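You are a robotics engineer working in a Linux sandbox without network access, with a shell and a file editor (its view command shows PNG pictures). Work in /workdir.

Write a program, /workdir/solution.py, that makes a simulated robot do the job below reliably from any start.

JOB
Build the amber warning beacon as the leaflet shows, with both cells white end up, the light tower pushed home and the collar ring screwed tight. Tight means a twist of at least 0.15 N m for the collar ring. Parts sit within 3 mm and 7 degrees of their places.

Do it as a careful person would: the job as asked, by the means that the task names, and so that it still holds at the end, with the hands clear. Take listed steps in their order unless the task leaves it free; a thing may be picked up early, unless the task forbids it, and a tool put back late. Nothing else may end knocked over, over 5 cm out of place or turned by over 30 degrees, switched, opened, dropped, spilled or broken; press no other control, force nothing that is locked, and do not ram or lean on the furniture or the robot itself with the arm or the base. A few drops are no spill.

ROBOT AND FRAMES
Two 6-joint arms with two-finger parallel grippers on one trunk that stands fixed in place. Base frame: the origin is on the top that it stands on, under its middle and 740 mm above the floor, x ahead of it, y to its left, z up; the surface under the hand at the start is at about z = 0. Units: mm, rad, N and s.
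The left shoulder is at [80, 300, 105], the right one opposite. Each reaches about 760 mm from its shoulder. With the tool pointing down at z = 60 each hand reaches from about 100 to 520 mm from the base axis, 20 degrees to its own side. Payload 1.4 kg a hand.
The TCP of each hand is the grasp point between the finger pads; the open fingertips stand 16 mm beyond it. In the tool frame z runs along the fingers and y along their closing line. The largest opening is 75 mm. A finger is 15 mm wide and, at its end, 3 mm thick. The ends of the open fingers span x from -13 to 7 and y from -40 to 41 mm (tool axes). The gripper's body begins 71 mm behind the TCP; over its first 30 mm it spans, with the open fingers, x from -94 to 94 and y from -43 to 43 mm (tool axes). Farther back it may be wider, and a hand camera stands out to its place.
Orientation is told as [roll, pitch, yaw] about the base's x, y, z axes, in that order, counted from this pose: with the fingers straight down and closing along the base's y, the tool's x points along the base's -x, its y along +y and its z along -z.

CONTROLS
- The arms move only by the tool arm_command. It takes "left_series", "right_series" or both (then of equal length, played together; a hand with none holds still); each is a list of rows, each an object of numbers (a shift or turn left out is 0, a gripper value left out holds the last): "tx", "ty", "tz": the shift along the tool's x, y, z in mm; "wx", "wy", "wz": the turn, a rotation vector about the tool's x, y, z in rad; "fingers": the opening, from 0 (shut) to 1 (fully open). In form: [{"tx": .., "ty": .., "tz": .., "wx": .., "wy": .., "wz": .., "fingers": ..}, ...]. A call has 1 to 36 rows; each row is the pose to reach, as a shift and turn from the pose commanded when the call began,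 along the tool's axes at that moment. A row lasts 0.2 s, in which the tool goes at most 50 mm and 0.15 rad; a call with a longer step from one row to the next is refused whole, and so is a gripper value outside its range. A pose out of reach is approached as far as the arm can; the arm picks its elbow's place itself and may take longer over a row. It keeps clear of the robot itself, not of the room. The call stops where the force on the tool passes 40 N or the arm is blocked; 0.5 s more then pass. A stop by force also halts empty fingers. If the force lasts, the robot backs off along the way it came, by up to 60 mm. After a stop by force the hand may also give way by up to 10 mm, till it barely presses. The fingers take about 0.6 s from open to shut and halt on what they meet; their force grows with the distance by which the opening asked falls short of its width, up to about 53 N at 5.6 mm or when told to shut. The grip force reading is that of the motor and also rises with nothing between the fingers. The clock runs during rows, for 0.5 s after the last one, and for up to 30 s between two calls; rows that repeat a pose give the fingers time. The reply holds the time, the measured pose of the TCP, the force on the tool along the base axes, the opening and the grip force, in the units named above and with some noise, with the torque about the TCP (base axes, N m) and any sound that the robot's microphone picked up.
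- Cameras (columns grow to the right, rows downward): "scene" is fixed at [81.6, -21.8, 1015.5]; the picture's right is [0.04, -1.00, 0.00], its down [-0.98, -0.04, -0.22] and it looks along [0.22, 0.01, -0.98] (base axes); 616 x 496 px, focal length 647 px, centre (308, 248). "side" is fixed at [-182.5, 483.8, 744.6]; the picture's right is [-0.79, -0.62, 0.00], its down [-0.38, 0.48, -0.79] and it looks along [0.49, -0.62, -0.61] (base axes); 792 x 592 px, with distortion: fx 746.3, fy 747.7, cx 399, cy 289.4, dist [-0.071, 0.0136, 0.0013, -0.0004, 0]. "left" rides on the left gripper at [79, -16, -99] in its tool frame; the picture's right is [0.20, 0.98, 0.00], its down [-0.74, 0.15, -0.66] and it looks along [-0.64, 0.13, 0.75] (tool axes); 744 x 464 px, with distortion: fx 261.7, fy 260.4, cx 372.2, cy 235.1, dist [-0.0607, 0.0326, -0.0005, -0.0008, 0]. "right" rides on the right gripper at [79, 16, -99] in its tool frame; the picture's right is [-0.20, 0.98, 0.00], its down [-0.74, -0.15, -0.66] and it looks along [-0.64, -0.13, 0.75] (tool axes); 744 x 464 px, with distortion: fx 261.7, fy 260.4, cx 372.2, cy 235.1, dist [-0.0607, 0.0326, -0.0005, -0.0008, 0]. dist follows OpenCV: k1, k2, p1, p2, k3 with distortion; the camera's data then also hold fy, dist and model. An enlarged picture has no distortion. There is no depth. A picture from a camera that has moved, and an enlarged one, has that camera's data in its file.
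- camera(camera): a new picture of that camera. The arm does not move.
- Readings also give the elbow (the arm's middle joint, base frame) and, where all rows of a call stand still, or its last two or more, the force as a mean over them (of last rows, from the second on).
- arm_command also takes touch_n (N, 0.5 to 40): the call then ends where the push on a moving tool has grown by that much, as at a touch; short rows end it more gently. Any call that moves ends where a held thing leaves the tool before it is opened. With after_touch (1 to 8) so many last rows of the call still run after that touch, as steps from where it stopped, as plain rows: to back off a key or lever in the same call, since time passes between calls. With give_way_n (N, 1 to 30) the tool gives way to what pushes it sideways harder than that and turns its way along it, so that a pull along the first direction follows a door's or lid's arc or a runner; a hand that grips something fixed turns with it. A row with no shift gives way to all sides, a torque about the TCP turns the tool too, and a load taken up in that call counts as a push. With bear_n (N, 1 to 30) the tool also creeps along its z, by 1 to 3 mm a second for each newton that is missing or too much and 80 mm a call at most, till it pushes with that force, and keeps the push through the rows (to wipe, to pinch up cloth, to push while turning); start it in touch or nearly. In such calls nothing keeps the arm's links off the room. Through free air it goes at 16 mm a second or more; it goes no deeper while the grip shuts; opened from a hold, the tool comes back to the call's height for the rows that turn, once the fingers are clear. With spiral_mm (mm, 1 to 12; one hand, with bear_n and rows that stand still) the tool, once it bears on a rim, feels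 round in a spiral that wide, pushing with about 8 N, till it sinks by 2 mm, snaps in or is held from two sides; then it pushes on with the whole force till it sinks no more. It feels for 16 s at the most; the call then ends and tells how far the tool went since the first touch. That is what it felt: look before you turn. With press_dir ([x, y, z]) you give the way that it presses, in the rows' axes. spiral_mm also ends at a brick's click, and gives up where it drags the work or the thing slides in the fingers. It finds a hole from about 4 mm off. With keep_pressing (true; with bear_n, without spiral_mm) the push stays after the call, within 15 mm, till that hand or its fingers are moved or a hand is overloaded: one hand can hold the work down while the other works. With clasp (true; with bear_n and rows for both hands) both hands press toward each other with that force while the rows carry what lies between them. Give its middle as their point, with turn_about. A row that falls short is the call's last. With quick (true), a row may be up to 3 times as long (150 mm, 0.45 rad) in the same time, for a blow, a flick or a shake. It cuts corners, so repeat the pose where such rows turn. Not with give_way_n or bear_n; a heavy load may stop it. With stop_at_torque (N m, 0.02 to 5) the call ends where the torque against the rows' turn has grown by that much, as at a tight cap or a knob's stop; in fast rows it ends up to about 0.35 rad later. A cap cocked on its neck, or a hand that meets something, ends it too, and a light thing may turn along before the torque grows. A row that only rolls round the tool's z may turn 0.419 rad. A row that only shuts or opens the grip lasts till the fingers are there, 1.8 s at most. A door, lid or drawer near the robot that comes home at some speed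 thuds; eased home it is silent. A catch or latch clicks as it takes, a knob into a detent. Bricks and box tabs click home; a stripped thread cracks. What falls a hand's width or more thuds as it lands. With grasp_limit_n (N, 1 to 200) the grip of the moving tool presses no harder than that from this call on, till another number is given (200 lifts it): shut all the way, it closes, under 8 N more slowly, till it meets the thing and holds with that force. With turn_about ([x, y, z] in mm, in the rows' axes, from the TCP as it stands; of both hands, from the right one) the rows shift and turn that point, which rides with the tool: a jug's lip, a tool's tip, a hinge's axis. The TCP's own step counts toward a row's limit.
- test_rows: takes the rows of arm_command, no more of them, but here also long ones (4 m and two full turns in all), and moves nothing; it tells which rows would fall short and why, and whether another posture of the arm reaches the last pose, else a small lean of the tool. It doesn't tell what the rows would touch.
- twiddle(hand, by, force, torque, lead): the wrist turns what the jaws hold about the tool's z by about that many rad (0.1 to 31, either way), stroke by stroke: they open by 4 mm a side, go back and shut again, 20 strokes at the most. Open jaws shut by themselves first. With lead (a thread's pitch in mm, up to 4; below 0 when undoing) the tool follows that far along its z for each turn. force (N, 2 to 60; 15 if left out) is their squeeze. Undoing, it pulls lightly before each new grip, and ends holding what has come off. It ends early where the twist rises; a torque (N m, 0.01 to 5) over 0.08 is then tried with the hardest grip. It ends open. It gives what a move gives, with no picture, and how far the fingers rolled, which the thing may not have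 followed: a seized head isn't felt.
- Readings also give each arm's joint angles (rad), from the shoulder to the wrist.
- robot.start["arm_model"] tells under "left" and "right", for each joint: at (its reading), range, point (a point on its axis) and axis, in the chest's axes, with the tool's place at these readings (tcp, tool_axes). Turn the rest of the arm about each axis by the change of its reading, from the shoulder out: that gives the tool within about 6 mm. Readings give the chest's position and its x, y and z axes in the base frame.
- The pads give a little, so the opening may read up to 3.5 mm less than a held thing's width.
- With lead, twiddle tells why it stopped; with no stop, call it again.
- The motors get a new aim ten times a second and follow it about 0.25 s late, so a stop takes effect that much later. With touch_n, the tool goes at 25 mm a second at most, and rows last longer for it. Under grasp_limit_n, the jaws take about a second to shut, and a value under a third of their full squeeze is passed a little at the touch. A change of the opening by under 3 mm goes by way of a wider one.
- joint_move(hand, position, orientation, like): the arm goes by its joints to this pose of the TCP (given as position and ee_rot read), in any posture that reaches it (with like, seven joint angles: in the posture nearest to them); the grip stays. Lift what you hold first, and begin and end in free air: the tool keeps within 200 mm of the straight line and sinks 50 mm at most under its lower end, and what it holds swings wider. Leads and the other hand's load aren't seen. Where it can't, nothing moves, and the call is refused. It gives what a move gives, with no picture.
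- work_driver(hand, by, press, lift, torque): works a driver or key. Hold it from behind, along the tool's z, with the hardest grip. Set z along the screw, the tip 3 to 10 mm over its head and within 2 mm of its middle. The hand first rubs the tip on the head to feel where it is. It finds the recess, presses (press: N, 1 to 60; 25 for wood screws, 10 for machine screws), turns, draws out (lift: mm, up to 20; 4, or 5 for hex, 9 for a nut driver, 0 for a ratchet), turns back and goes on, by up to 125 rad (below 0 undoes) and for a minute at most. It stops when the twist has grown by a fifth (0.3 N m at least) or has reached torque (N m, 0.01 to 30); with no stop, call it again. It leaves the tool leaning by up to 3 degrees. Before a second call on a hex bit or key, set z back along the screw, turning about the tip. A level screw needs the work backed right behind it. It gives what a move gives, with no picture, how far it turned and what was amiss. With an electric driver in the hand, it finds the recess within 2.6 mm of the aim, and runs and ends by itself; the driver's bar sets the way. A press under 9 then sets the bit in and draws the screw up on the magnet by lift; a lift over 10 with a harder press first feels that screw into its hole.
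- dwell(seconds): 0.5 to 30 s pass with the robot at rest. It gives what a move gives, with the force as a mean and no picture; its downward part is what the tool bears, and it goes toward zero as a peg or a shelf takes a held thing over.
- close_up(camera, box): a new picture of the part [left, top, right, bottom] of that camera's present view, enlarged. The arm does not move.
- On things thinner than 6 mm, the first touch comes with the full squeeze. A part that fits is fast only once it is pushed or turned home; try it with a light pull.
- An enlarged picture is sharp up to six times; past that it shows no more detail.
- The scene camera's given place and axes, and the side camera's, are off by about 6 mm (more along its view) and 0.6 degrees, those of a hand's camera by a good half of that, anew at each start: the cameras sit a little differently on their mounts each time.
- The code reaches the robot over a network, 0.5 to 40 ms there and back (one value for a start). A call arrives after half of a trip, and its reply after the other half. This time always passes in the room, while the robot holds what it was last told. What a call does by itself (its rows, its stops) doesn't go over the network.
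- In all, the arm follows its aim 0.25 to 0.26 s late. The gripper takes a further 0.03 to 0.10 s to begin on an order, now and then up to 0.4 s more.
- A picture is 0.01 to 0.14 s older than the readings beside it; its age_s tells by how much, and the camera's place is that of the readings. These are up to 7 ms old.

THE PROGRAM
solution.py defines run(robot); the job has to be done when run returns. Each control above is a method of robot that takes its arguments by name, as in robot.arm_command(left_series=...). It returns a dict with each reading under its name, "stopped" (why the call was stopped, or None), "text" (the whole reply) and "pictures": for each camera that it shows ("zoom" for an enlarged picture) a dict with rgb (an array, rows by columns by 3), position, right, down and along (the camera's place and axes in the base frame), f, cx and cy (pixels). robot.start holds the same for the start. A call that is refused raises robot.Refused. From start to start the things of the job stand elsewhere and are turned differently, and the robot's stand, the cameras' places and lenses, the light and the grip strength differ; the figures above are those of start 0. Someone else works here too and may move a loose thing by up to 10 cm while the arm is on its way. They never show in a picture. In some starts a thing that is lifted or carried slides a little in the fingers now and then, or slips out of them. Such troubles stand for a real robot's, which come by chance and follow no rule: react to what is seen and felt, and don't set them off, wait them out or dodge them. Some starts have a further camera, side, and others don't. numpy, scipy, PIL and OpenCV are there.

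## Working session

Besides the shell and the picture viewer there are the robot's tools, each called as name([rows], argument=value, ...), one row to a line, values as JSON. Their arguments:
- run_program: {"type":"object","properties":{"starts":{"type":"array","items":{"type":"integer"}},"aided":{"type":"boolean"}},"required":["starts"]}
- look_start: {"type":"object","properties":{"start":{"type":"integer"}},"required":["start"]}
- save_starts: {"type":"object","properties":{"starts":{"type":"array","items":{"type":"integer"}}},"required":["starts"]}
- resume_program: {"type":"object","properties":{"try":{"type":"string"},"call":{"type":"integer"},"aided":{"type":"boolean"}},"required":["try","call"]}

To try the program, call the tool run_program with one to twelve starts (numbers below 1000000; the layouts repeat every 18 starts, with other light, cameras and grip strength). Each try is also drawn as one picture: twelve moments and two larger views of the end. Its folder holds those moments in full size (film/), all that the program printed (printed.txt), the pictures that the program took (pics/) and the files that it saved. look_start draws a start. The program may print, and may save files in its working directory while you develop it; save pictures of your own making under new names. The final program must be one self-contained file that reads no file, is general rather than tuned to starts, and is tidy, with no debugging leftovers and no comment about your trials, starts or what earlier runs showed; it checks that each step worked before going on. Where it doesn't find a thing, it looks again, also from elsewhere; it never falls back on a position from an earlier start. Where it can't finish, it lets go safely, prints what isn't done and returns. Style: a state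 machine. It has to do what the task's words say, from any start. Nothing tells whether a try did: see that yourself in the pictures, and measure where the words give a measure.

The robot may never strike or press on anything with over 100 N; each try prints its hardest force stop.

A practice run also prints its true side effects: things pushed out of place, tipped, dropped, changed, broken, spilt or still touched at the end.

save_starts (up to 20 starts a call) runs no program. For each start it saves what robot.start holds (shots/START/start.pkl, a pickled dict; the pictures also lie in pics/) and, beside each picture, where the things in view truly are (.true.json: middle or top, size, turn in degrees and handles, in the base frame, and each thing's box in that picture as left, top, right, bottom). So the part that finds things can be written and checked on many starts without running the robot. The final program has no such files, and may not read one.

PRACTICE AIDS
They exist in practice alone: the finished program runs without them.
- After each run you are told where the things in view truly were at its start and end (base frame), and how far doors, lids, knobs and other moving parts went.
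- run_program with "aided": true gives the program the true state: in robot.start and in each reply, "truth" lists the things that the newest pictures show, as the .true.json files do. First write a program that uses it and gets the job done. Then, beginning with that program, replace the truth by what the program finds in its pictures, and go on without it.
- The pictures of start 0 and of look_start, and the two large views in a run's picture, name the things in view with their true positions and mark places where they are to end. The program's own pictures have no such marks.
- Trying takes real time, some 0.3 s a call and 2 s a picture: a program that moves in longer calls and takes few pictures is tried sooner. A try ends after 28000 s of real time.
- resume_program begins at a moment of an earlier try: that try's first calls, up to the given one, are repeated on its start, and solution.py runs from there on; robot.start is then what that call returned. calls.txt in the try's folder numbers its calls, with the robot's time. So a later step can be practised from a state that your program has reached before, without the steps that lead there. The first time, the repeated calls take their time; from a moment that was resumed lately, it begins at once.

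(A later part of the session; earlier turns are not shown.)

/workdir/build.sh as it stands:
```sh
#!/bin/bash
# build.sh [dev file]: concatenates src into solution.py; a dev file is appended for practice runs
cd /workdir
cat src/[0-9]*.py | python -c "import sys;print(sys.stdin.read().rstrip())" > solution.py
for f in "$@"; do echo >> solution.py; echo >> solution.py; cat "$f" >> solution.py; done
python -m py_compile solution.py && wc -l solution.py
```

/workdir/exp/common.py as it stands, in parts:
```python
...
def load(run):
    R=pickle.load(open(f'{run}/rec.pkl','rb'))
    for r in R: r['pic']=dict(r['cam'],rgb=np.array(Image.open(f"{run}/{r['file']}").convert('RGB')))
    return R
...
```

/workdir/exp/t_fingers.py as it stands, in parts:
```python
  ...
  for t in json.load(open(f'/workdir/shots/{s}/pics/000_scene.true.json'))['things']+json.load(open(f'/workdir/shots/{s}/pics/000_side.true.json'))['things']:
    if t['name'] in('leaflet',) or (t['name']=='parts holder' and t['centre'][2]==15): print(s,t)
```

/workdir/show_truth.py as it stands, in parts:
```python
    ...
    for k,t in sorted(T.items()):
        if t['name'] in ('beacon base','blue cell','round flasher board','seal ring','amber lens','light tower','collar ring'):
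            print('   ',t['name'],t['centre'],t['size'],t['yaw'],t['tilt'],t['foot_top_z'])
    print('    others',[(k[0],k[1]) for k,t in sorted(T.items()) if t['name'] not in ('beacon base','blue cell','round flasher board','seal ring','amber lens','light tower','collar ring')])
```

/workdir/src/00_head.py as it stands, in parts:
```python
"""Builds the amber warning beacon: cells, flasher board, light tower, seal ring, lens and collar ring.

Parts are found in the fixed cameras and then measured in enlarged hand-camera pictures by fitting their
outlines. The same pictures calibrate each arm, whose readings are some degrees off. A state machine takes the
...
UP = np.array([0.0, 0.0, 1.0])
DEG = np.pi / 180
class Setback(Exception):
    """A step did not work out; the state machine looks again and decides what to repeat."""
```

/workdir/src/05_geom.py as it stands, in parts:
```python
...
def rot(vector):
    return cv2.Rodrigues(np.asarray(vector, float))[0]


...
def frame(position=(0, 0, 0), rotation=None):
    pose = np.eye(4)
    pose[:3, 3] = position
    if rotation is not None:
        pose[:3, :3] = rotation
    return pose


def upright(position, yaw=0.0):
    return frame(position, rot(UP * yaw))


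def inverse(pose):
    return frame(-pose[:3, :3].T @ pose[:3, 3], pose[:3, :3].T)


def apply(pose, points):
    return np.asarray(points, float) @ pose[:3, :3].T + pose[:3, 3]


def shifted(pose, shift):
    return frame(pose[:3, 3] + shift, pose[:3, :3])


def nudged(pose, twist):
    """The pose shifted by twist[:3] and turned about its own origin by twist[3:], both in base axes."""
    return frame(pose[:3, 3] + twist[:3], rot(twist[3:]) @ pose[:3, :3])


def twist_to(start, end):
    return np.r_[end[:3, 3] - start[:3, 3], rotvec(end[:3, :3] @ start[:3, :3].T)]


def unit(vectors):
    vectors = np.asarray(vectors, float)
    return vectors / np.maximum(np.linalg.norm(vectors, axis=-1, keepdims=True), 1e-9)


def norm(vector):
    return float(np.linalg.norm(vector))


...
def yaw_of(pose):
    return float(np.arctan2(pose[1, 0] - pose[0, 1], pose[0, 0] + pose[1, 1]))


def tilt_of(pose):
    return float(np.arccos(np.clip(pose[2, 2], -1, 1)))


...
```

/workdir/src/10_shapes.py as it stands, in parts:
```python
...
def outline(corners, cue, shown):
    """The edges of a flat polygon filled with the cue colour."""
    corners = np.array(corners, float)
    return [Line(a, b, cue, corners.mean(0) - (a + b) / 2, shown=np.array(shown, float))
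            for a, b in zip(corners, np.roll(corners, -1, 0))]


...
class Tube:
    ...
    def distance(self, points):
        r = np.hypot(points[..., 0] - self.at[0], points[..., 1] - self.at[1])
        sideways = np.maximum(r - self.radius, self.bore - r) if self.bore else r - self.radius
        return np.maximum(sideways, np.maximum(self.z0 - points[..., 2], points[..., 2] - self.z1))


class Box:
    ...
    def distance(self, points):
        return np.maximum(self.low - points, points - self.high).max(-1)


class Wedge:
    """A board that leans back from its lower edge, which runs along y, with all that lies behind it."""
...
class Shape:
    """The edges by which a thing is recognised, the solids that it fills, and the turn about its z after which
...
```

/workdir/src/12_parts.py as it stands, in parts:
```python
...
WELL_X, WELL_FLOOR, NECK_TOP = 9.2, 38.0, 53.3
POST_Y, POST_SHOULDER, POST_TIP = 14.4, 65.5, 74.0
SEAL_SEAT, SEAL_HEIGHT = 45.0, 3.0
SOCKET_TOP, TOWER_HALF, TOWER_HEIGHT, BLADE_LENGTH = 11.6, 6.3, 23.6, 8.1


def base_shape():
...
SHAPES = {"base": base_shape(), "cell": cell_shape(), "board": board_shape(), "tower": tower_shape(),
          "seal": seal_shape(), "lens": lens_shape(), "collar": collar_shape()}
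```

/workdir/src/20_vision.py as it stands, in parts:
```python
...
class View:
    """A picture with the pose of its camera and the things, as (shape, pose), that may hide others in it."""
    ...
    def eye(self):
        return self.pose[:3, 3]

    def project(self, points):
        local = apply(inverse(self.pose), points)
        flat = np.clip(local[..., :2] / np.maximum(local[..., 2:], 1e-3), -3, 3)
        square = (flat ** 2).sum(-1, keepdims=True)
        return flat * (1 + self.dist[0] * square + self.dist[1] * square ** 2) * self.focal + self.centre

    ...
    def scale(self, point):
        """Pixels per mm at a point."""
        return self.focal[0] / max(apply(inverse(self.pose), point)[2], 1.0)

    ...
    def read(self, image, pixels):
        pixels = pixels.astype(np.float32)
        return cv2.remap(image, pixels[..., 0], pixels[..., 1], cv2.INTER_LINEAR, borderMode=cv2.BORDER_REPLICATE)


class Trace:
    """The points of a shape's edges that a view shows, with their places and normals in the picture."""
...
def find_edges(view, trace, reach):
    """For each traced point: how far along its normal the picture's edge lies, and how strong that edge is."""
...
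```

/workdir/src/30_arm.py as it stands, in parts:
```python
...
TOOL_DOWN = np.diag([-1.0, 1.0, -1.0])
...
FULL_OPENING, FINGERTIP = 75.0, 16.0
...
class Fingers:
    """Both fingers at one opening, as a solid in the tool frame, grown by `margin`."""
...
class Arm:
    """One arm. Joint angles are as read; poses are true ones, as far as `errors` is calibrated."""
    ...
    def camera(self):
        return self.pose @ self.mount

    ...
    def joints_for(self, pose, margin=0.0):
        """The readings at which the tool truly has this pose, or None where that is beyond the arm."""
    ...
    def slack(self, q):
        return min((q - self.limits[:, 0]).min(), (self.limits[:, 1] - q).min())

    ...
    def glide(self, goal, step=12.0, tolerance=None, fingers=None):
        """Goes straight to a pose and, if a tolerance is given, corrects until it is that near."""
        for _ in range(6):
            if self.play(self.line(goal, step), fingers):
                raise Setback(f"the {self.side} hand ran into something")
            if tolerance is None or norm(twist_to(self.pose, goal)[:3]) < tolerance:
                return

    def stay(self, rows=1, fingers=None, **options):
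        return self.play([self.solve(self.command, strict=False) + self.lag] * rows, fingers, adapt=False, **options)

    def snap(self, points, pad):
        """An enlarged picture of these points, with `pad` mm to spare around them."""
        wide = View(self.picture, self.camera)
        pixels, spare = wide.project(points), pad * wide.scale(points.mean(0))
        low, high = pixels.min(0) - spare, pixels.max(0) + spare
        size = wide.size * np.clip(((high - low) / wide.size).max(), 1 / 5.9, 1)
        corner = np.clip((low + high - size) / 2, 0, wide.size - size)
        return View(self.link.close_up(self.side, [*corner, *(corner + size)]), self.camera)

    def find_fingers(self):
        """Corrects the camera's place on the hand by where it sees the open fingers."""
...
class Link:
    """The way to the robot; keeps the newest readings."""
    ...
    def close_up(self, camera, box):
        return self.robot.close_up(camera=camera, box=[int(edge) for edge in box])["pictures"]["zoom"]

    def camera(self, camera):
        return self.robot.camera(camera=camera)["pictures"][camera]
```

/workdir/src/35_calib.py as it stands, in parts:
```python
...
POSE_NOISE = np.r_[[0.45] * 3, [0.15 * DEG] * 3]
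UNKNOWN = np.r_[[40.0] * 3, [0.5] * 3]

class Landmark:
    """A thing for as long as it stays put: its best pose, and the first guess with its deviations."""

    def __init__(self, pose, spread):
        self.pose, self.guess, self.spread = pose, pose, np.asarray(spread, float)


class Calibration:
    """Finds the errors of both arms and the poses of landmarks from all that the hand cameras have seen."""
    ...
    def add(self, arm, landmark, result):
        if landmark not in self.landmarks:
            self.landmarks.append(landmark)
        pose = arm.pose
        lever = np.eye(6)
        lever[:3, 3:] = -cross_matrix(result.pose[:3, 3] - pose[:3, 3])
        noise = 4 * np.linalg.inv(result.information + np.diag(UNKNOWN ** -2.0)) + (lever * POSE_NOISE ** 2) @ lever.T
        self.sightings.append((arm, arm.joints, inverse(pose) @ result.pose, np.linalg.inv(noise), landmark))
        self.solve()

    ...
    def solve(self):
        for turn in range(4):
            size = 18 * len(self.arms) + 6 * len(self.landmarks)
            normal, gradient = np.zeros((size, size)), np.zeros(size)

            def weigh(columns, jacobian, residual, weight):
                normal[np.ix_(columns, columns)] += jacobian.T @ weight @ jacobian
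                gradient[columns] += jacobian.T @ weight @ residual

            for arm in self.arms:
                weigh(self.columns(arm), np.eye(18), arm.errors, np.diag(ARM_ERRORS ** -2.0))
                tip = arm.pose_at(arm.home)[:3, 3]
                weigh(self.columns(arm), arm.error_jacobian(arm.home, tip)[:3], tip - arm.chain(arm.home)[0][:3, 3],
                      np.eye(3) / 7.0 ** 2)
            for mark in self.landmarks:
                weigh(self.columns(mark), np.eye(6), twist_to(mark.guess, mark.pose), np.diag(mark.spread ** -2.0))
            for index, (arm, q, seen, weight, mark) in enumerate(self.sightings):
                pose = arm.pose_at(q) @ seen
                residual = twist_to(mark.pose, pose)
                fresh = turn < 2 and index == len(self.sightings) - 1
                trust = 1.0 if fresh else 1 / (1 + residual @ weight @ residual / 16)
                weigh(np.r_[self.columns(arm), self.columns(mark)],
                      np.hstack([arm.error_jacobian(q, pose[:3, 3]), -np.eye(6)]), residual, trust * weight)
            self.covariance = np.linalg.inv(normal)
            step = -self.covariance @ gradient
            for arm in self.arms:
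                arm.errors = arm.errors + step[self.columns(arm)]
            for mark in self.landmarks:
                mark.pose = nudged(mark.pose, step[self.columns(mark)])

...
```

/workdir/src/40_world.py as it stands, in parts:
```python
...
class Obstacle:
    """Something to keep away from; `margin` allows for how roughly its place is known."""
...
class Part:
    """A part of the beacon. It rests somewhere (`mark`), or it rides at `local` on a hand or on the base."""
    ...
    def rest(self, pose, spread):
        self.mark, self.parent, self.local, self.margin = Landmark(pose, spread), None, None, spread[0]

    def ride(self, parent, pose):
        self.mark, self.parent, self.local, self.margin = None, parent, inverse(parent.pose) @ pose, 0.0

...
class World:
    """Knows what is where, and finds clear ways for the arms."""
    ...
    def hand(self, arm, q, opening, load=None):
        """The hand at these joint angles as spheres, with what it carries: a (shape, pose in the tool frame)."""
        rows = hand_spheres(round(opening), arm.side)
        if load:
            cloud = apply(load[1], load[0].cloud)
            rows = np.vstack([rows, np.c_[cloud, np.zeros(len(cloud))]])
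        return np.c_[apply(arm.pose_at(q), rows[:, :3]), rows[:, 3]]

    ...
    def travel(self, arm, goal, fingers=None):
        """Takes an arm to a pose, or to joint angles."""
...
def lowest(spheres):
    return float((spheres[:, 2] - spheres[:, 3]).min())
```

```bash
cd /workdir; cat > src/50_plan.py <<'E'
# ---------------------------------------------------------------- choosing grasps and places

class Handling:
    """How a kind of part is taken and put in. Heights are in mm above its foot, or above its seat for `stops`."""

    def __init__(self, width, tips, spare, force, stops=(), releases=(0,), lying=None):
        self.width, self.tips, self.spare, self.force = width, tips, spare, force
        self.stops, self.releases, self.lying = stops, releases, lying


HANDLING = {
    "base": Handling(54.6, 22.0, 20, 25),
    "cell": Handling(15.0, 18.0, 16, 20, (26, 18.5), (3, 7, 10), lying=19.5),
    "board": Handling(12.0, 4.6, 16, 20, (20, 11)),
    "tower": Handling(13.0, 14.0, 16, 30, (20, 11), lying=10.5),
    "seal": Handling(49.7, -1.0, 14, 2, (68, 26, 11), (2,)),
    "lens": Handling(43.5, 32.0, 20, 15, (66, 22, 8), lying=42.0),
    "collar": Handling(58.5, 9.0, 16, 20, (78, 20)),
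}
TIP_EDGE, TIP_HALF = np.array([1.15, 0, FINGERTIP]), 5.85
YAWS = np.arange(24) * 15 * DEG


class Grasp:
    """A pose of the tool in a part's frame. Grasps of one `family` lead to the same choice of poses at the seat."""

    def __init__(self, part, tip, yaw, pitch, width, cost, family):
        turn = rot(UP * yaw) @ rot([0, pitch, 0]) @ TOOL_DOWN
        tool = frame(tip + UP * TIP_HALF * abs(np.sin(pitch)) - turn @ TIP_EDGE, turn)
        self.local, self.width, self.cost, self.family = inverse(part.pose) @ tool, width, cost, family
        self.opening = min(width + HANDLING[part.kind].spare, FULL_OPENING)
        self.rise = max(part.points[:, 2].max() - tip[2], 0) + 14


def grasps(part):
    handling, pose = HANDLING[part.kind], part.pose
    if part.lying:
        footward = np.arctan2(-pose[1, 2], -pose[0, 2])
        tip = apply(pose, UP * handling.lying) * [1, 1, 0] + UP * max(pose[2, 3] - 5.0, 1.8)
        return [Grasp(part, tip, footward + back * np.pi, pitch * DEG, handling.width,
                      abs(pitch - (35 if back else -35)) / 30 + 1.5 * back, (back, pitch))
                for back in (0, 1) for pitch in (-35, -30, -24, -12, 0, 12, 24, 30, 35)]
    tip, pitches = apply(pose, UP * handling.tips), (0, -12, -24, -35, 15)
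    if part.kind in ("board", "tower"):
        widths = (12.0, 17.0) if part.kind == "board" else (13.0, 13.0)
        return [Grasp(part, tip, yaw_of(pose) + k * np.pi / 2, pitch * DEG, widths[k % 2], abs(pitch) / 25, (k, pitch))
                for k in range(4) for pitch in pitches]
    return [Grasp(part, tip, yaw_of(pose) + yaw, pitch * DEG, handling.width, abs(pitch) / 25,
                  (yaw, pitch) if part.shape.period else pitch) for yaw in YAWS for pitch in pitches]


class Plan:
    """An arm takes a part by `grasp` and puts it at `seat` on the base, or else down at `spot` on the table."""

    def __init__(self, arm, grasp, seat=None, release=0.0, spot=None):
        self.arm, self.grasp, self.seat, self.release, self.spot = arm, grasp, seat, release, spot


class Planner:
    def __init__(self, world):
        self.world, self.arms = world, world.arms

    @property
    def base(self):
        return next(part for part in self.world.parts if part.kind == "base")

    def strain(self, arm, tool, opening, gap, load=None, skip=()):
        """How awkward a pose of the tool is; infinite where it is out of reach or nearer than `gap` to anything."""
        q = arm.joints_for(tool, 3 * DEG)
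        if q is None or lowest(self.world.hand(arm, q, opening)) < 1.2:
            return np.inf
        room = self.world.room(arm, q, opening, load, skip)
        if room < gap:
            return np.inf
        return (2 * max(0, 1 - arm.slack(q) / (20 * DEG)) ** 2 + 2 * max(0, 1 - room / (4 * gap)) ** 2
                + 0.15 * abs(q[5]) + 0.15 * abs(q[4]))

    def pick_cost(self, arm, part, pose, grasp):
        tool = pose @ grasp.local
        cost = grasp.cost + self.strain(arm, tool, grasp.opening, 4, skip=[part])
        if cost < np.inf:
            cost += 0.3 * self.strain(arm, shifted(tool, UP * grasp.rise), grasp.opening, 6, skip=[part])
        return cost

    def seats(self, part):
        """Where a part may go, in the base's frame."""
        fitted = [other for other in self.world.parts if other.fitted]
        if part.kind == "cell":
            taken = [other.local[0, 3] for other in fitted if other.kind == "cell"]
            places = [(x, 0, WELL_FLOOR) for x in (-WELL_X, WELL_X) if all(abs(x - other) > 5 for other in taken)]
        else:
            places = [(0, 0, SEAT_HEIGHTS[part.kind])]
        return [upright(place, yaw) for place in places for yaw in ((0, np.pi) if part.shape.period else YAWS)]

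    def best_seat(self, arm, part, local, width, enough=0.0):
        """The cost, seat and height of release that suit a part held with the tool at `local`."""
        handling, best = HANDLING[part.kind], (np.inf, None, None)
        for seat, (rank, release) in itertools.product(self.seats(part), enumerate(handling.releases)):
            tool = self.base.pose @ seat @ local
            cost = 0.5 * rank
            if cost < best[0]:
                cost += self.strain(arm, shifted(tool, UP * release), width + 4, 1.0, skip=[part])
            if cost < best[0]:
                cost += 0.3 * self.strain(arm, shifted(tool, UP * handling.stops[0]), width + 4, 2.0, skip=[part])
            if cost < best[0]:
                best = cost, seat, release
            if best[0] < enough:
                break
        return best

    def picks(self, part, arms):
        """The best way of taking a part for each arm and family of grasps, as (cost, arm, grasp), best first."""
        best = {}
        for arm, grasp in itertools.product(arms, grasps(part)):
            cost = self.pick_cost(arm, part, part.pose, grasp) + (0 if arm.calibrated else 3)
            if cost < best.get((arm, grasp.family), [np.inf])[0]:
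                best[arm, grasp.family] = cost, arm, grasp
        return sorted(best.values(), key=lambda item: item[0])

    def direct(self, part):
        """The best plan that takes a part from where it is to its seat, if there is one."""
        best = np.inf, None
        for cost, arm, grasp in self.picks(part, self.arms):
            if cost < best[0]:
                more, seat, release = self.best_seat(arm, part, grasp.local, grasp.width)
                if cost + more < best[0]:
                    best = cost + more, Plan(arm, grasp, seat, release)
        return best

    def spots(self, part, ideal):
        """Free places on the table, those nearest to `ideal` first."""
        reach = np.linalg.norm(part.points[:, :2] - part.pose[:2, 3], axis=1).max()
        places = np.array([(x, y, 2.0) for x in range(130, 421, 15) for y in range(-480, 121, 15)], float)
        for thing in self.world.fixtures + self.world.obstacles + self.world.parts:
            if thing is not part and not (thing in self.world.parts and thing.parent is part):
                places = places[thing.shape.distance(apply(inverse(thing.pose), places)) > reach + thing.margin + 20]
        return places[np.argsort(np.linalg.norm(places[:, :2] - ideal[:2], axis=1))] * [1, 1, 0]

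    def moved(self, part, place, turn):
        """The pose of a part when it is turned and set down at another place on the table."""
        height = part.pose[2, 3] if part.lying else 0.0
        return frame(place + UP * height, rot(UP * turn) @ part.pose[:3, :3])

    def staged(self, part):
        """A plan that sets a part down where and how it can be taken straight to its seat."""
        finals = {}
        for arm, grasp in itertools.product(self.arms, grasps(part)):
            if (arm, grasp.family) not in finals:
                finals[arm, grasp.family] = self.best_seat(arm, part, grasp.local, grasp.width, enough=0.8)[0]
        finals = sorted(((finals[arm, grasp.family] + grasp.cost + (0 if arm.calibrated else 3), arm, grasp)
                         for arm in self.arms for grasp in grasps(part)), key=lambda item: item[0])
        finals = [item for item in finals if item[0] < min(finals[0][0] + 0.5, np.inf)]
        picks = self.picks(part, self.arms)[:4]
        for limit in (1.2, 4.0) if finals else ():
            foot = finals[0][1].foot
            ideal = foot + unit((part.pose[:3, 3] - foot) * [1, 1, 0]) * 290
            for place, turn in itertools.product(self.spots(part, ideal)[:60:3], YAWS[::2]):
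                pose = self.moved(part, place, turn)
                if any(self.pick_cost(arm, part, pose, grasp) < grasp.cost + limit for _, arm, grasp in finals[::max(1, len(finals) // 6)]):
                    for _, arm, grasp in picks:
                        if self.pick_cost(arm, part, pose, grasp) < grasp.cost + limit:
                            return Plan(arm, grasp, spot=pose)
        raise Setback(f"no way to take the {part.kind} to its place")

    def viewpoints(self, arm, part, yaws=(0, -0.7, 0.7, -1.4, 1.4)):
        """Poses of the tool from which the hand's camera sees a part well, the best first."""
        points = part.points
        target = np.array([*points[:, :2].mean(0), points[:, 2].max()])
        outward = np.arctan2(*(target - arm.foot)[1::-1])
        for gap, yaw, pitch in itertools.product((40, 60, 85), yaws, (0, -18, -35, -50)):
            turn = rot(UP * (outward + yaw)) @ rot([0, pitch * DEG, 0]) @ TOOL_DOWN
            tool = frame(target - turn @ [12, 0, FINGERTIP + gap], turn)
            if self.strain(arm, tool, FULL_OPENING, 12) < 3:
                yield tool


E
python - <<'E'
p='/workdir/src/12_parts.py'; s=open(p).read()
s=s.replace("SEAL_SEAT, SEAL_HEIGHT = 45.0, 3.0\n","SEAL_HEIGHT = 3.0\n")
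s=s.replace("11.6, 6.3, 23.6, 8.1\n","""11.6, 6.3, 23.6, 8.1
SEAT_HEIGHTS = {"board": POST_SHOULDER, "tower": POST_SHOULDER + SOCKET_TOP, "seal": 44.0, "lens": 47.0, "collar": 41.0}
""")
open(p,'w').write(s)
p='/workdir/src/35_calib.py'; s=open(p).read()
s=s.replace("""        noise = 4 * np.linalg.inv(result.information + np.diag(UNKNOWN ** -2.0)) + (lever * POSE_NOISE ** 2) @ lever.T
""","""        noise = fit_noise(result, arm.camera[:3, 3]) + (lever * POSE_NOISE ** 2) @ lever.T
""")
s=s.replace('''class Landmark:''','''def fit_noise(result, eye):
    """The covariance of a fitted pose. Its distance from the eye hangs on the exact size of its outline."""
    depth = np.r_[0.004 * (result.pose[:3, 3] - eye), 0, 0, 0]
    return 4 * np.linalg.inv(result.information + np.diag(UNKNOWN ** -2.0)) + np.outer(depth, depth)


class Landmark:''')
s=s.replace("for turn in range(4):","for turn in range(4 if len(self.sightings) < 12 else 2):").replace("fresh = turn < 2 and","fresh = turn == 0 and")
open(p,'w').write(s)
E
cat > src/60_skills.py <<'E'
# ---------------------------------------------------------------- looking, taking and putting

MIN_QUALITY = 0.45
GRIP_DOUBT = np.array([0.5, 0.3, 0.5, 0.015, 0.03, 0.015])
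SLIP_DOUBT = np.array([2.5, 0.6, 2.5, 0.03, 0.12, 0.03])
SEAT_DOUBT = np.array([1.0, 1.0, 2.0, 0.04, 0.04, 0.04])


def turned_doubt(spread, pose):
    """The covariance, in base axes, of deviations that are given along the axes of a pose."""
    axes = np.kron(np.eye(2), pose[:3, :3])
    return (axes * spread ** 2) @ axes.T


class Hands:
    """The skills that the job is made of."""

    def __init__(self, link):
        self.link = link
        self.arms = [Arm(link, "right"), Arm(link, "left")]
        self.world, self.calibration = World(self.arms), Calibration(self.arms)
        self.planner = Planner(self.world)
        self.grip = None

    def look(self, arm, *parts):
        """Measures parts in one enlarged picture. Gives their poses as seen from the hand, None for one not seen."""
        doubts = [self.doubt(arm, part) for part in parts]
        pad = 4 + 3 * np.sqrt(max(max(doubt[0, 0], doubt[1, 1]) for doubt in doubts))
        view = arm.snap(np.vstack([part.points for part in parts]), pad)
        tool, seen = arm.pose, {}
        for part, doubt in zip(parts, doubts):
            expected = seen[part.parent] @ part.local if seen.get(part.parent) is not None else part.pose
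            view.screens = [(Shape([], [Fingers(arm.opening, 1.2)]), tool)]
            view.screens += [(other.shape, other.pose) for other in self.world.parts if other is not part
                             and other.margin < 5 and norm(other.pose[:2, 3] - part.pose[:2, 3]) < 100]
            result = find(view, part.shape, expected, doubt)
            if result.quality < MIN_QUALITY:
                seen[part] = None
            elif part is arm.held:
                seen[part] = self.update_grip(arm, result)
            else:
                seen[part] = result.pose
                if part.mark is not None:
                    doubts[parts.index(part)] = result
        for part, result in zip(parts, doubts):
            if isinstance(result, Fit):
                result.pose = arm.pose @ inverse(tool) @ seen[part]
                self.calibration.add(arm, part.mark, result)
                part.margin = 0.0
        return [None if seen[part] is None else arm.pose @ inverse(tool) @ seen[part] for part in parts]

    def doubt(self, arm, part):
        if part.mark is not None:
            return self.calibration.doubt(arm, part.mark)
        return turned_doubt(SLIP_DOUBT, arm.pose) if part is arm.held else np.diag(SEAT_DOUBT ** 2)

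    def update_grip(self, arm, result):
        """Weighs a sighting of the held part against how it was taken; a part that has slid is taken as seen."""
        tool = arm.pose
        prior, noise = turned_doubt(GRIP_DOUBT, tool), fit_noise(result, arm.camera[:3, 3])
        change = twist_to(tool @ self.grip, result.pose)
        weighed = np.linalg.solve(prior + noise, change)
        if change @ weighed > 20:
            self.grip = arm.held.local = inverse(tool) @ result.pose
        else:
            arm.held.local = inverse(tool) @ nudged(tool @ self.grip, prior @ weighed)
        return arm.held.pose

    def must_see(self, arm, *parts):
        poses = self.look(arm, *parts)
        for part, pose in zip(parts, poses):
            if pose is None:
                raise Setback(f"the {part.kind} is not where it was expected")
        return poses

    def inspect(self, part):
        """Looks at a part from close by, with an arm that is calibrated if one can get there."""
        for arm in sorted(self.arms, key=lambda arm: not arm.calibrated):
            for tool in itertools.islice(self.planner.viewpoints(arm, part), 0, 6, 4):
                self.world.travel(arm, tool, FULL_OPENING)
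                if self.look(arm, part)[0] is not None:
                    return arm
        raise Setback(f"the {part.kind} is not where it was expected")

    def calibrate(self, arm, part):
        """Looks at the open fingers, and at a part from several sides."""
        arm.find_fingers()
        sightings = 0
        for yaw in (0.0, -0.9, 0.9, 0.3):
            tool = next(self.planner.viewpoints(arm, part, [yaw]), None)
            if tool is not None:
                self.world.travel(arm, tool, FULL_OPENING)
                self.must_see(arm, part)
                sightings += 1
        if sightings < 2:
            raise Setback(f"the {arm.side} hand cannot get a good look at the {part.kind}")
        arm.calibrated = True

    def pick(self, arm, part, grasp):
        handling = HANDLING[part.kind]
        self.world.travel(arm, shifted(part.pose @ grasp.local, UP * grasp.rise), grasp.opening)
        pose, = self.must_see(arm, part)
        arm.glide(shifted(pose @ grasp.local, UP * grasp.rise), tolerance=2.0)
        arm.glide(shifted(pose @ grasp.local, UP * 4))
        pose, = self.must_see(arm, part)
        arm.glide(pose @ grasp.local, step=3, tolerance=0.8)
        pose, = self.must_see(arm, part)
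        pose = nudged(pose, 0.5 * twist_to(pose, part.pose))
        arm.stay(2, grasp.width + 5)
        arm.stay(1, 0, grasp_limit_n=handling.force)
        if not -5 < arm.opening - grasp.width < 2.5:
            raise Setback(f"the fingers did not close on the {part.kind}")
        part.ride(arm, pose)
        part.local[:3, 3] -= [0, apply(part.local, grasp.local[:3, 3])[1], 0]
        arm.held, self.grip = part, part.local
        arm.glide(shifted(arm.pose, UP * grasp.rise), step=8)
        self.must_see(arm, part)

    def let_go(self, arm, opening, rise):
        """Opens the fingers where they are and draws the hand up; gives the pose in which the part was left."""
        pose, arm.held = arm.held.pose, None
        arm.stay(3, opening)
        return pose

    def put_down(self, arm, part, spot, grasp):
        goal = spot @ inverse(part.local)
        self.world.travel(arm, shifted(goal, UP * grasp.rise))
        self.must_see(arm, part)
        arm.glide(shifted(spot @ inverse(part.local), UP * 4))
        arm.glide(shifted(spot @ inverse(part.local), -UP * 0.5), step=2)
        self.let_go(arm, grasp.opening, grasp.rise)
        part.rest(spot, NUDGED * [2, 2, 1, 1, 1, 2])
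        arm.glide(shifted(arm.pose, UP * grasp.rise))
        self.must_see(arm, part)

    def target(self, arm, part, seat):
        """Looks at the held part and at what it goes on, and gives its seat as seen from the hand."""
        base = self.planner.base
        if part.kind == "tower":
            board = next(other for other in self.world.parts if other.kind == "board")
            _, pose, _ = self.must_see(arm, base, board, part)
            turn = np.pi * round((yaw_of(seat) - yaw_of(board.local)) / np.pi)
            return upright(apply(pose, UP * SOCKET_TOP), yaw_of(pose) + turn)
        return self.must_see(arm, base, part)[0] @ seat

    def align(self, arm, part, seat, height, tolerance):
        """Corrects, look by look, until the held part is right over its seat; gives that seat."""
        for _ in range(8):
            target = self.target(arm, part, seat)
            twist = twist_to(part.pose, shifted(target, UP * height))
            lever = 14 if part.kind == "board" else 3
            if norm(twist[:2]) + lever * abs(twist[5]) < tolerance and abs(twist[2]) < 1.5 and norm(twist[3:5]) < 0.03:
                break
            arm.glide(shifted(target, UP * height) @ inverse(part.local), step=5)
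            tolerance *= 1.12
        return target

    def insert(self, arm, part, seat, release):
        handling, base = HANDLING[part.kind], self.planner.base
        self.world.travel(arm, shifted(base.pose @ seat, UP * handling.stops[0]) @ inverse(part.local))
        target = self.align(arm, part, seat, handling.stops[0], 1.5)
        for height in handling.stops[1:]:
            arm.glide(shifted(target, UP * height) @ inverse(part.local), step=5)
            target = self.align(arm, part, seat, height, 0.45)
        arm.glide(shifted(target, UP * release) @ inverse(part.local), step=2)
        base.rest(base.pose, NUDGED)
        base.margin = 0.0
        target = self.target(arm, part, seat)
        return twist_to(target, part.pose)


E
cat > exp/dev.py <<'E'
# ---- practice hooks
import os, pickle, time, sys, traceback
from PIL import Image
np.set_printoptions(precision=2, suppress=True, linewidth=220)
LOG = open('log.txt', 'w'); DEV = dict(n=0, calls=0, t=0.0, views=[], link=None, rec=[])
os.makedirs('my', exist_ok=True)
def log(*a): print('[%d %.0fs]' % (DEV['calls'], DEV['t']), *a, file=LOG, flush=True)
def tw(t): return '%s %s' % (np.asarray(t[:3]).round(2), (np.asarray(t[3:]) / DEG).round(1))
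def ps(p): return '%s yaw %.1f tilt %.1f' % (p[:3, 3].round(1), yaw_of(p) / DEG, tilt_of(p) / DEG)
class Counting:
    def __init__(s, robot): s.robot = robot; s.start = robot.start; s.Refused = robot.Refused
    def __getattr__(s, name):
        f = getattr(s.robot, name)
        def call(**k):
            r = f(**k); DEV['calls'] += 1; DEV['t'] = r.get('time_s', DEV['t'])
            if 'truth' in r: DEV['truth'] = r['truth']
            if name not in ('camera', 'close_up'):
                side = k.get('hand') or ('left' if 'left_series' in k else 'right')
                extra = {a: b for a, b in k.items() if not a.endswith('series')}
                txt = [l for l in r['text'].split('\n') if not l.startswith(('left_', 'right_', 'chest', 'time_s', 'truth'))]
                log('  ', name[:3], side[0], len(k.get(side + '_series', [])), extra or '', 'F', r[side + '_force'], 'T', r[side + '_torque'], 'w', r[side + '_width'], r[side + '_gripper_force'], r['stopped'] or '', ' | '.join(txt)[:400])
            return r
        return call
def overlay(view, items, text):
    im = (255 * (view.rgb / 255) ** 0.7).astype(np.uint8).copy()
    for shape, pose, screens in items:
        view.screens = screens; t = Trace(view, shape, pose)
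        if not len(t.chosen): continue
        sc = view.scale(pose[:3, 3]); g, s = find_edges(view, t, max(.3 * sc, 2))
        for p, gg, ss in zip(t.pixels, g, s):
            ok = abs(gg) < max(.22 * sc, 1.2) and ss > .12
            cv2.circle(im, tuple(int(round(v * 16)) for v in p), 18, (0, 255, 0) if ok else (255, 0, 255), -1, cv2.LINE_AA, 4)
    cv2.putText(im, text, (4, im.shape[0] - 8), 0, .5, (255, 255, 0), 1, cv2.LINE_AA)
    return im
_find = find
def find(view, shape, pose, doubt):
    r = _find(view, shape, pose, doubt); kind = next((k for k, v in SHAPES.items() if v is shape), '?')
    DEV['views'].append((view, shape, r, list(view.screens), kind, pose, doubt))
    return r
_look = Hands.look
def look(self, arm, *parts, **k):
    DEV['views'] = []; q = arm.joints; tool = arm.pose; out = _look(self, arm, *parts, **k); V = DEV['views']
    name = '%03d_%s' % (DEV['calls'], '_'.join(p.kind for p in parts)); view = V[0][0]
    Image.fromarray(view.rgb.astype(np.uint8)).save('my/%s.png' % name, compress_level=1)
    Image.fromarray(overlay(view, [(v[1], v[2].pose, v[3]) for v in V], name + ' ' + ' '.join('%.2f' % v[2].quality for v in V))).save('my/%s.jpg' % name, quality=85)
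    DEV['rec'].append(dict(name=name, side=arm.side, q=q, tool=tool, opening=arm.opening, camera=view.pose, focal=view.focal, centre=view.centre, held=arm.held and arm.held.kind,
                           fits=[dict(kind=v[4], pose=v[2].pose, quality=v[2].quality, expected=v[5], doubt=v[6]) for v in V], world=[(p.kind, p.pose, p.fitted) for p in self.world.parts]))
    pickle.dump(DEV['rec'], open('rec.pkl', 'wb'))
    for v in V: log('look', v[4], 'q %.2f n %d' % (v[2].quality, v[2].count), 'moved', tw(twist_to(v[5], v[2].pose)), 'sd', np.sqrt(np.diag(v[6]))[:3].round(1), '->', ps(v[2].pose))
    return out
Hands.look = look
def wrap(cls, name, show=None):
    f = getattr(cls, name)
    def g(self, *a, **k):
        log(name.upper(), *[getattr(x, 'kind', None) or getattr(x, 'side', None) or (x if isinstance(x, (int, float, str)) else '') for x in a])
        t0 = time.process_time(); r = f(self, *a, **k)
        if show: log(name, '=>', show(self, r), 'cpu %.1f' % (time.process_time() - t0))
        return r
    setattr(cls, name, g)
def save_state(obj, tag):
    link = obj.link; robot, link.robot = link.robot, None
    keep = link.reply; link.reply = {k: v for k, v in keep.items() if k != 'pictures'}
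    import cloudpickle_free
def dump(obj, tag):
    class P(pickle.Pickler):
        def persistent_id(s, o):
            if o is obj.link: return ('link',)
            if isinstance(o, type) and o.__name__ in globals() and globals()[o.__name__] is o: return ('cls', o.__name__)
            if isinstance(o, Shape):
                for k, v in SHAPES.items():
                    if v is o: return ('shape', k)
    for a in obj.arms: a.known_outline = (None, None)
    with open('state_%d.pkl' % DEV['calls'], 'wb') as f: P(f).dump(obj)
    log('STATE', DEV['calls'], tag)
def undump(path, link):
    class U(pickle.Unpickler):
        def persistent_load(s, i): return link if i[0] == 'link' else globals()[i[1]] if i[0] == 'cls' else SHAPES[i[1]]
    DEV['calls'] = int(path.split('_')[-1][:-4])
    return U(open(path, 'rb')).load()
def shot(link, tag, P=None, half=40, cams=('side', 'scene')):
    for cam in cams:
        pic = link.camera(cam)
        if P is not None:
            v = View(pic); u = v.project(np.array(P, float)); h = max(half * v.scale(np.array(P, float)), v.size[1] / 12); w = h * v.size[0] / v.size[1]
            pic = link.close_up(cam, [u[0] - w, u[1] - h, u[0] + w, u[1] + h])
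        Image.fromarray(pic['rgb']).save('my/%03d_%s_%s.png' % (DEV['calls'], tag, cam))
def from_truth(world, start):
    import json, glob
    names = {'beacon base': 'base', 'blue cell': 'cell', 'round flasher board': 'board', 'seal ring': 'seal', 'amber lens': 'lens', 'light tower': 'tower', 'collar ring': 'collar'}
    T = {}
    for f in glob.glob('/workdir/shots/%d/pics/*.true.json' % (start % 18)):
        for t in json.load(open(f))['things']: T[(t['name'], tuple(t['centre']))] = t
    for t in T.values():
        c = np.array(t['centre'], float); kind = names.get(t['name'])
        if kind and t['tilt'] > 45:
            R = rot(UP * t['yaw'] * DEG) @ rot([np.pi / 2, 0, 0]); world.parts.append(Part(kind, frame([c[0], c[1], 6.65 if kind == 'tower' else 7.5] - R @ [0, 0, 7.7 if kind == 'tower' else 13.3], R)))
        elif kind: world.parts.append(Part(kind, upright([c[0], c[1], t['foot_top_z'][0]], t['yaw'] * DEG)))
        elif t['name'] == 'leaflet': world.obstacles.append(Obstacle([Wedge(210, 270, 25 * DEG)], upright(c * [1, 1, 0], (t['yaw'] + 90) * DEG) @ frame([-97, 0, 0]), 8))
        elif t['name'] == 'parts holder' and c[2] == 15: world.obstacles.append(Obstacle([Box([-45, -80, 0], [45, 80, 16])], upright(c * [1, 1, 0], t['yaw'] * DEG)))
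        else: s = np.array(t['size']) / 2 + [8, 8, 0]; world.obstacles.append(Obstacle([Box(-s, s)], upright(c, t['yaw'] * DEG)))
E
python - <<'E'
p='/workdir/exp/dev.py'; s=open(p).read()
a=s.index("def save_state"); b=s.index("def dump(")
open(p,'w').write(s[:a]+s[b:])
E
cat > exp/e1.py <<'E'
for n in ('pick','insert','align','put_down','inspect','calibrate'): wrap(Hands,n)
def run(robot):
    link=Link(Counting(robot)); H=Hands(link); W=H.world; arm=H.arms[0]
    from_truth(W,0)
    W.obstacles.append(Obstacle([Wedge(210,270,25*DEG)],upright([495,-40,0]),8)); W.obstacles.append(Obstacle([Box([230,8,0],[380,84,16])]))
    base=H.planner.base
    try:
        m=arm.mount.copy(); H.calibrate(arm,base); log('mount',tw(twist_to(m,arm.mount)),'errors',arm.errors[:6]/DEG,arm.errors[6:9],'base',ps(base.pose))
        dump(H,'calibrated')
        spot=upright([270,-300,0],0*DEG)
        best=min(((H.planner.pick_cost(arm,base,base.pose,g)+H.planner.pick_cost(arm,base,spot,g),i,g) for i,g in enumerate(grasps(base))))
        log(best[0],best[2].family)
        H.pick(arm,base,best[2]); H.put_down(arm,base,spot,best[2]); dump(H,'moved')
        for cell in [p for p in W.parts if p.kind=='cell']:
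            H.inspect(cell); cost,plan=H.planner.direct(cell); log('plan',cost,plan.grasp.family,plan.release,ps(plan.seat))
            H.pick(arm,cell,plan.grasp)
            t=H.insert(arm,cell,plan.seat,plan.release); log('inserted',tw(t))
            H.let_go(arm,arm.opening+5,0); cell.ride(base,base.pose@plan.seat); cell.fitted=True
            arm.glide(shifted(arm.pose,UP*25)); a,b=H.look(arm,base,cell); log('cell in base',ps(inverse(a)@b) if b is not None else None)
            dump(H,'cell')
    except Exception: log(traceback.format_exc()); print(traceback.format_exc())
    log('errors',arm.errors[:6]/DEG,arm.errors[6:9],'base',ps(base.pose))
E
./build.sh exp/dev.py exp/e1.py
```

```text
1411 solution.py
```

run_program(starts=[0])

```text
start 0: the program ran to its end; ended at 112 s after 94 calls; force stops 0; side effects: none; picture: runs/006_start0/film.png
truly, at the start (base frame, mm): beacon base middle [424.0, -110.0, 37.0], turned 5.0 degrees; blue cell middle [445.0, -30.0, 14.0], turned -137.0 degrees; blue cell middle [162.0, -1.0, 14.0], turned 59.0 degrees; round flasher board middle [424.0, 112.0, 6.0], turned -21.0 degrees; seal ring middle [268.0, 46.0, 27.0], turned 92.0 degrees; amber lens middle [313.0, -100.0, 31.0], turned 10.0 degrees; light tower middle [394.0, -206.0, 7.0], turned 144.0 degrees; collar ring middle [260.0, -204.0, 10.0], turned -178.0 degrees; flasher board middle [416.0, 314.0, 21.0], turned -90.0 degrees; flasher board middle [372.0, 314.0, 21.0], turned -90.0 degrees; flasher board middle [416.0, 266.0, 21.0], turned -90.0 degrees; flasher board middle [372.0, 266.0, 21.0], turned -90.0 degrees; parts holder middle [393.0, 290.0, 10.0], turned -90.0 degrees; red lens middle [388.0, 410.0, 22.0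], turned -94.0 degrees; speaker middle [273.0, 290.0, 9.0], turned 90.0 degrees; light bar base middle [273.0, 455.0, 16.0], turned -90.0 degrees
truly, at the end (base frame, mm): beacon base middle [274.0, -302.0, 37.0], turned 0.0 degrees; blue cell middle [265.0, -302.0, 52.0], turned 17.0 degrees; blue cell middle [283.0, -302.0, 52.0], turned -44.0 degrees; round flasher board middle [424.0, 112.0, 6.0], turned -21.0 degrees; seal ring middle [268.0, 46.0, 27.0], turned 92.0 degrees; amber lens middle [313.0, -100.0, 31.0], turned 10.0 degrees; light tower middle [394.0, -206.0, 7.0], turned 144.0 degrees; collar ring middle [260.0, -204.0, 10.0], turned -178.0 degrees; flasher board middle [416.0, 314.0, 21.0], turned -90.0 degrees; flasher board middle [372.0, 314.0, 21.0], turned -90.0 degrees; flasher board middle [416.0, 266.0, 21.0], turned -90.0 degrees; flasher board middle [372.0, 266.0, 21.0], turned -90.0 degrees; parts holder middle [393.0, 290.0, 10.0], turned -90.0 degrees; red lens middle [388.0, 410.0, 22.0], turned -94.0 degrees; speaker middle [273.0, 290.0, 9.0], turned 90.0 degrees; light bar base middle [273.0, 455.0, 16.0], turned -90.0 degrees
```

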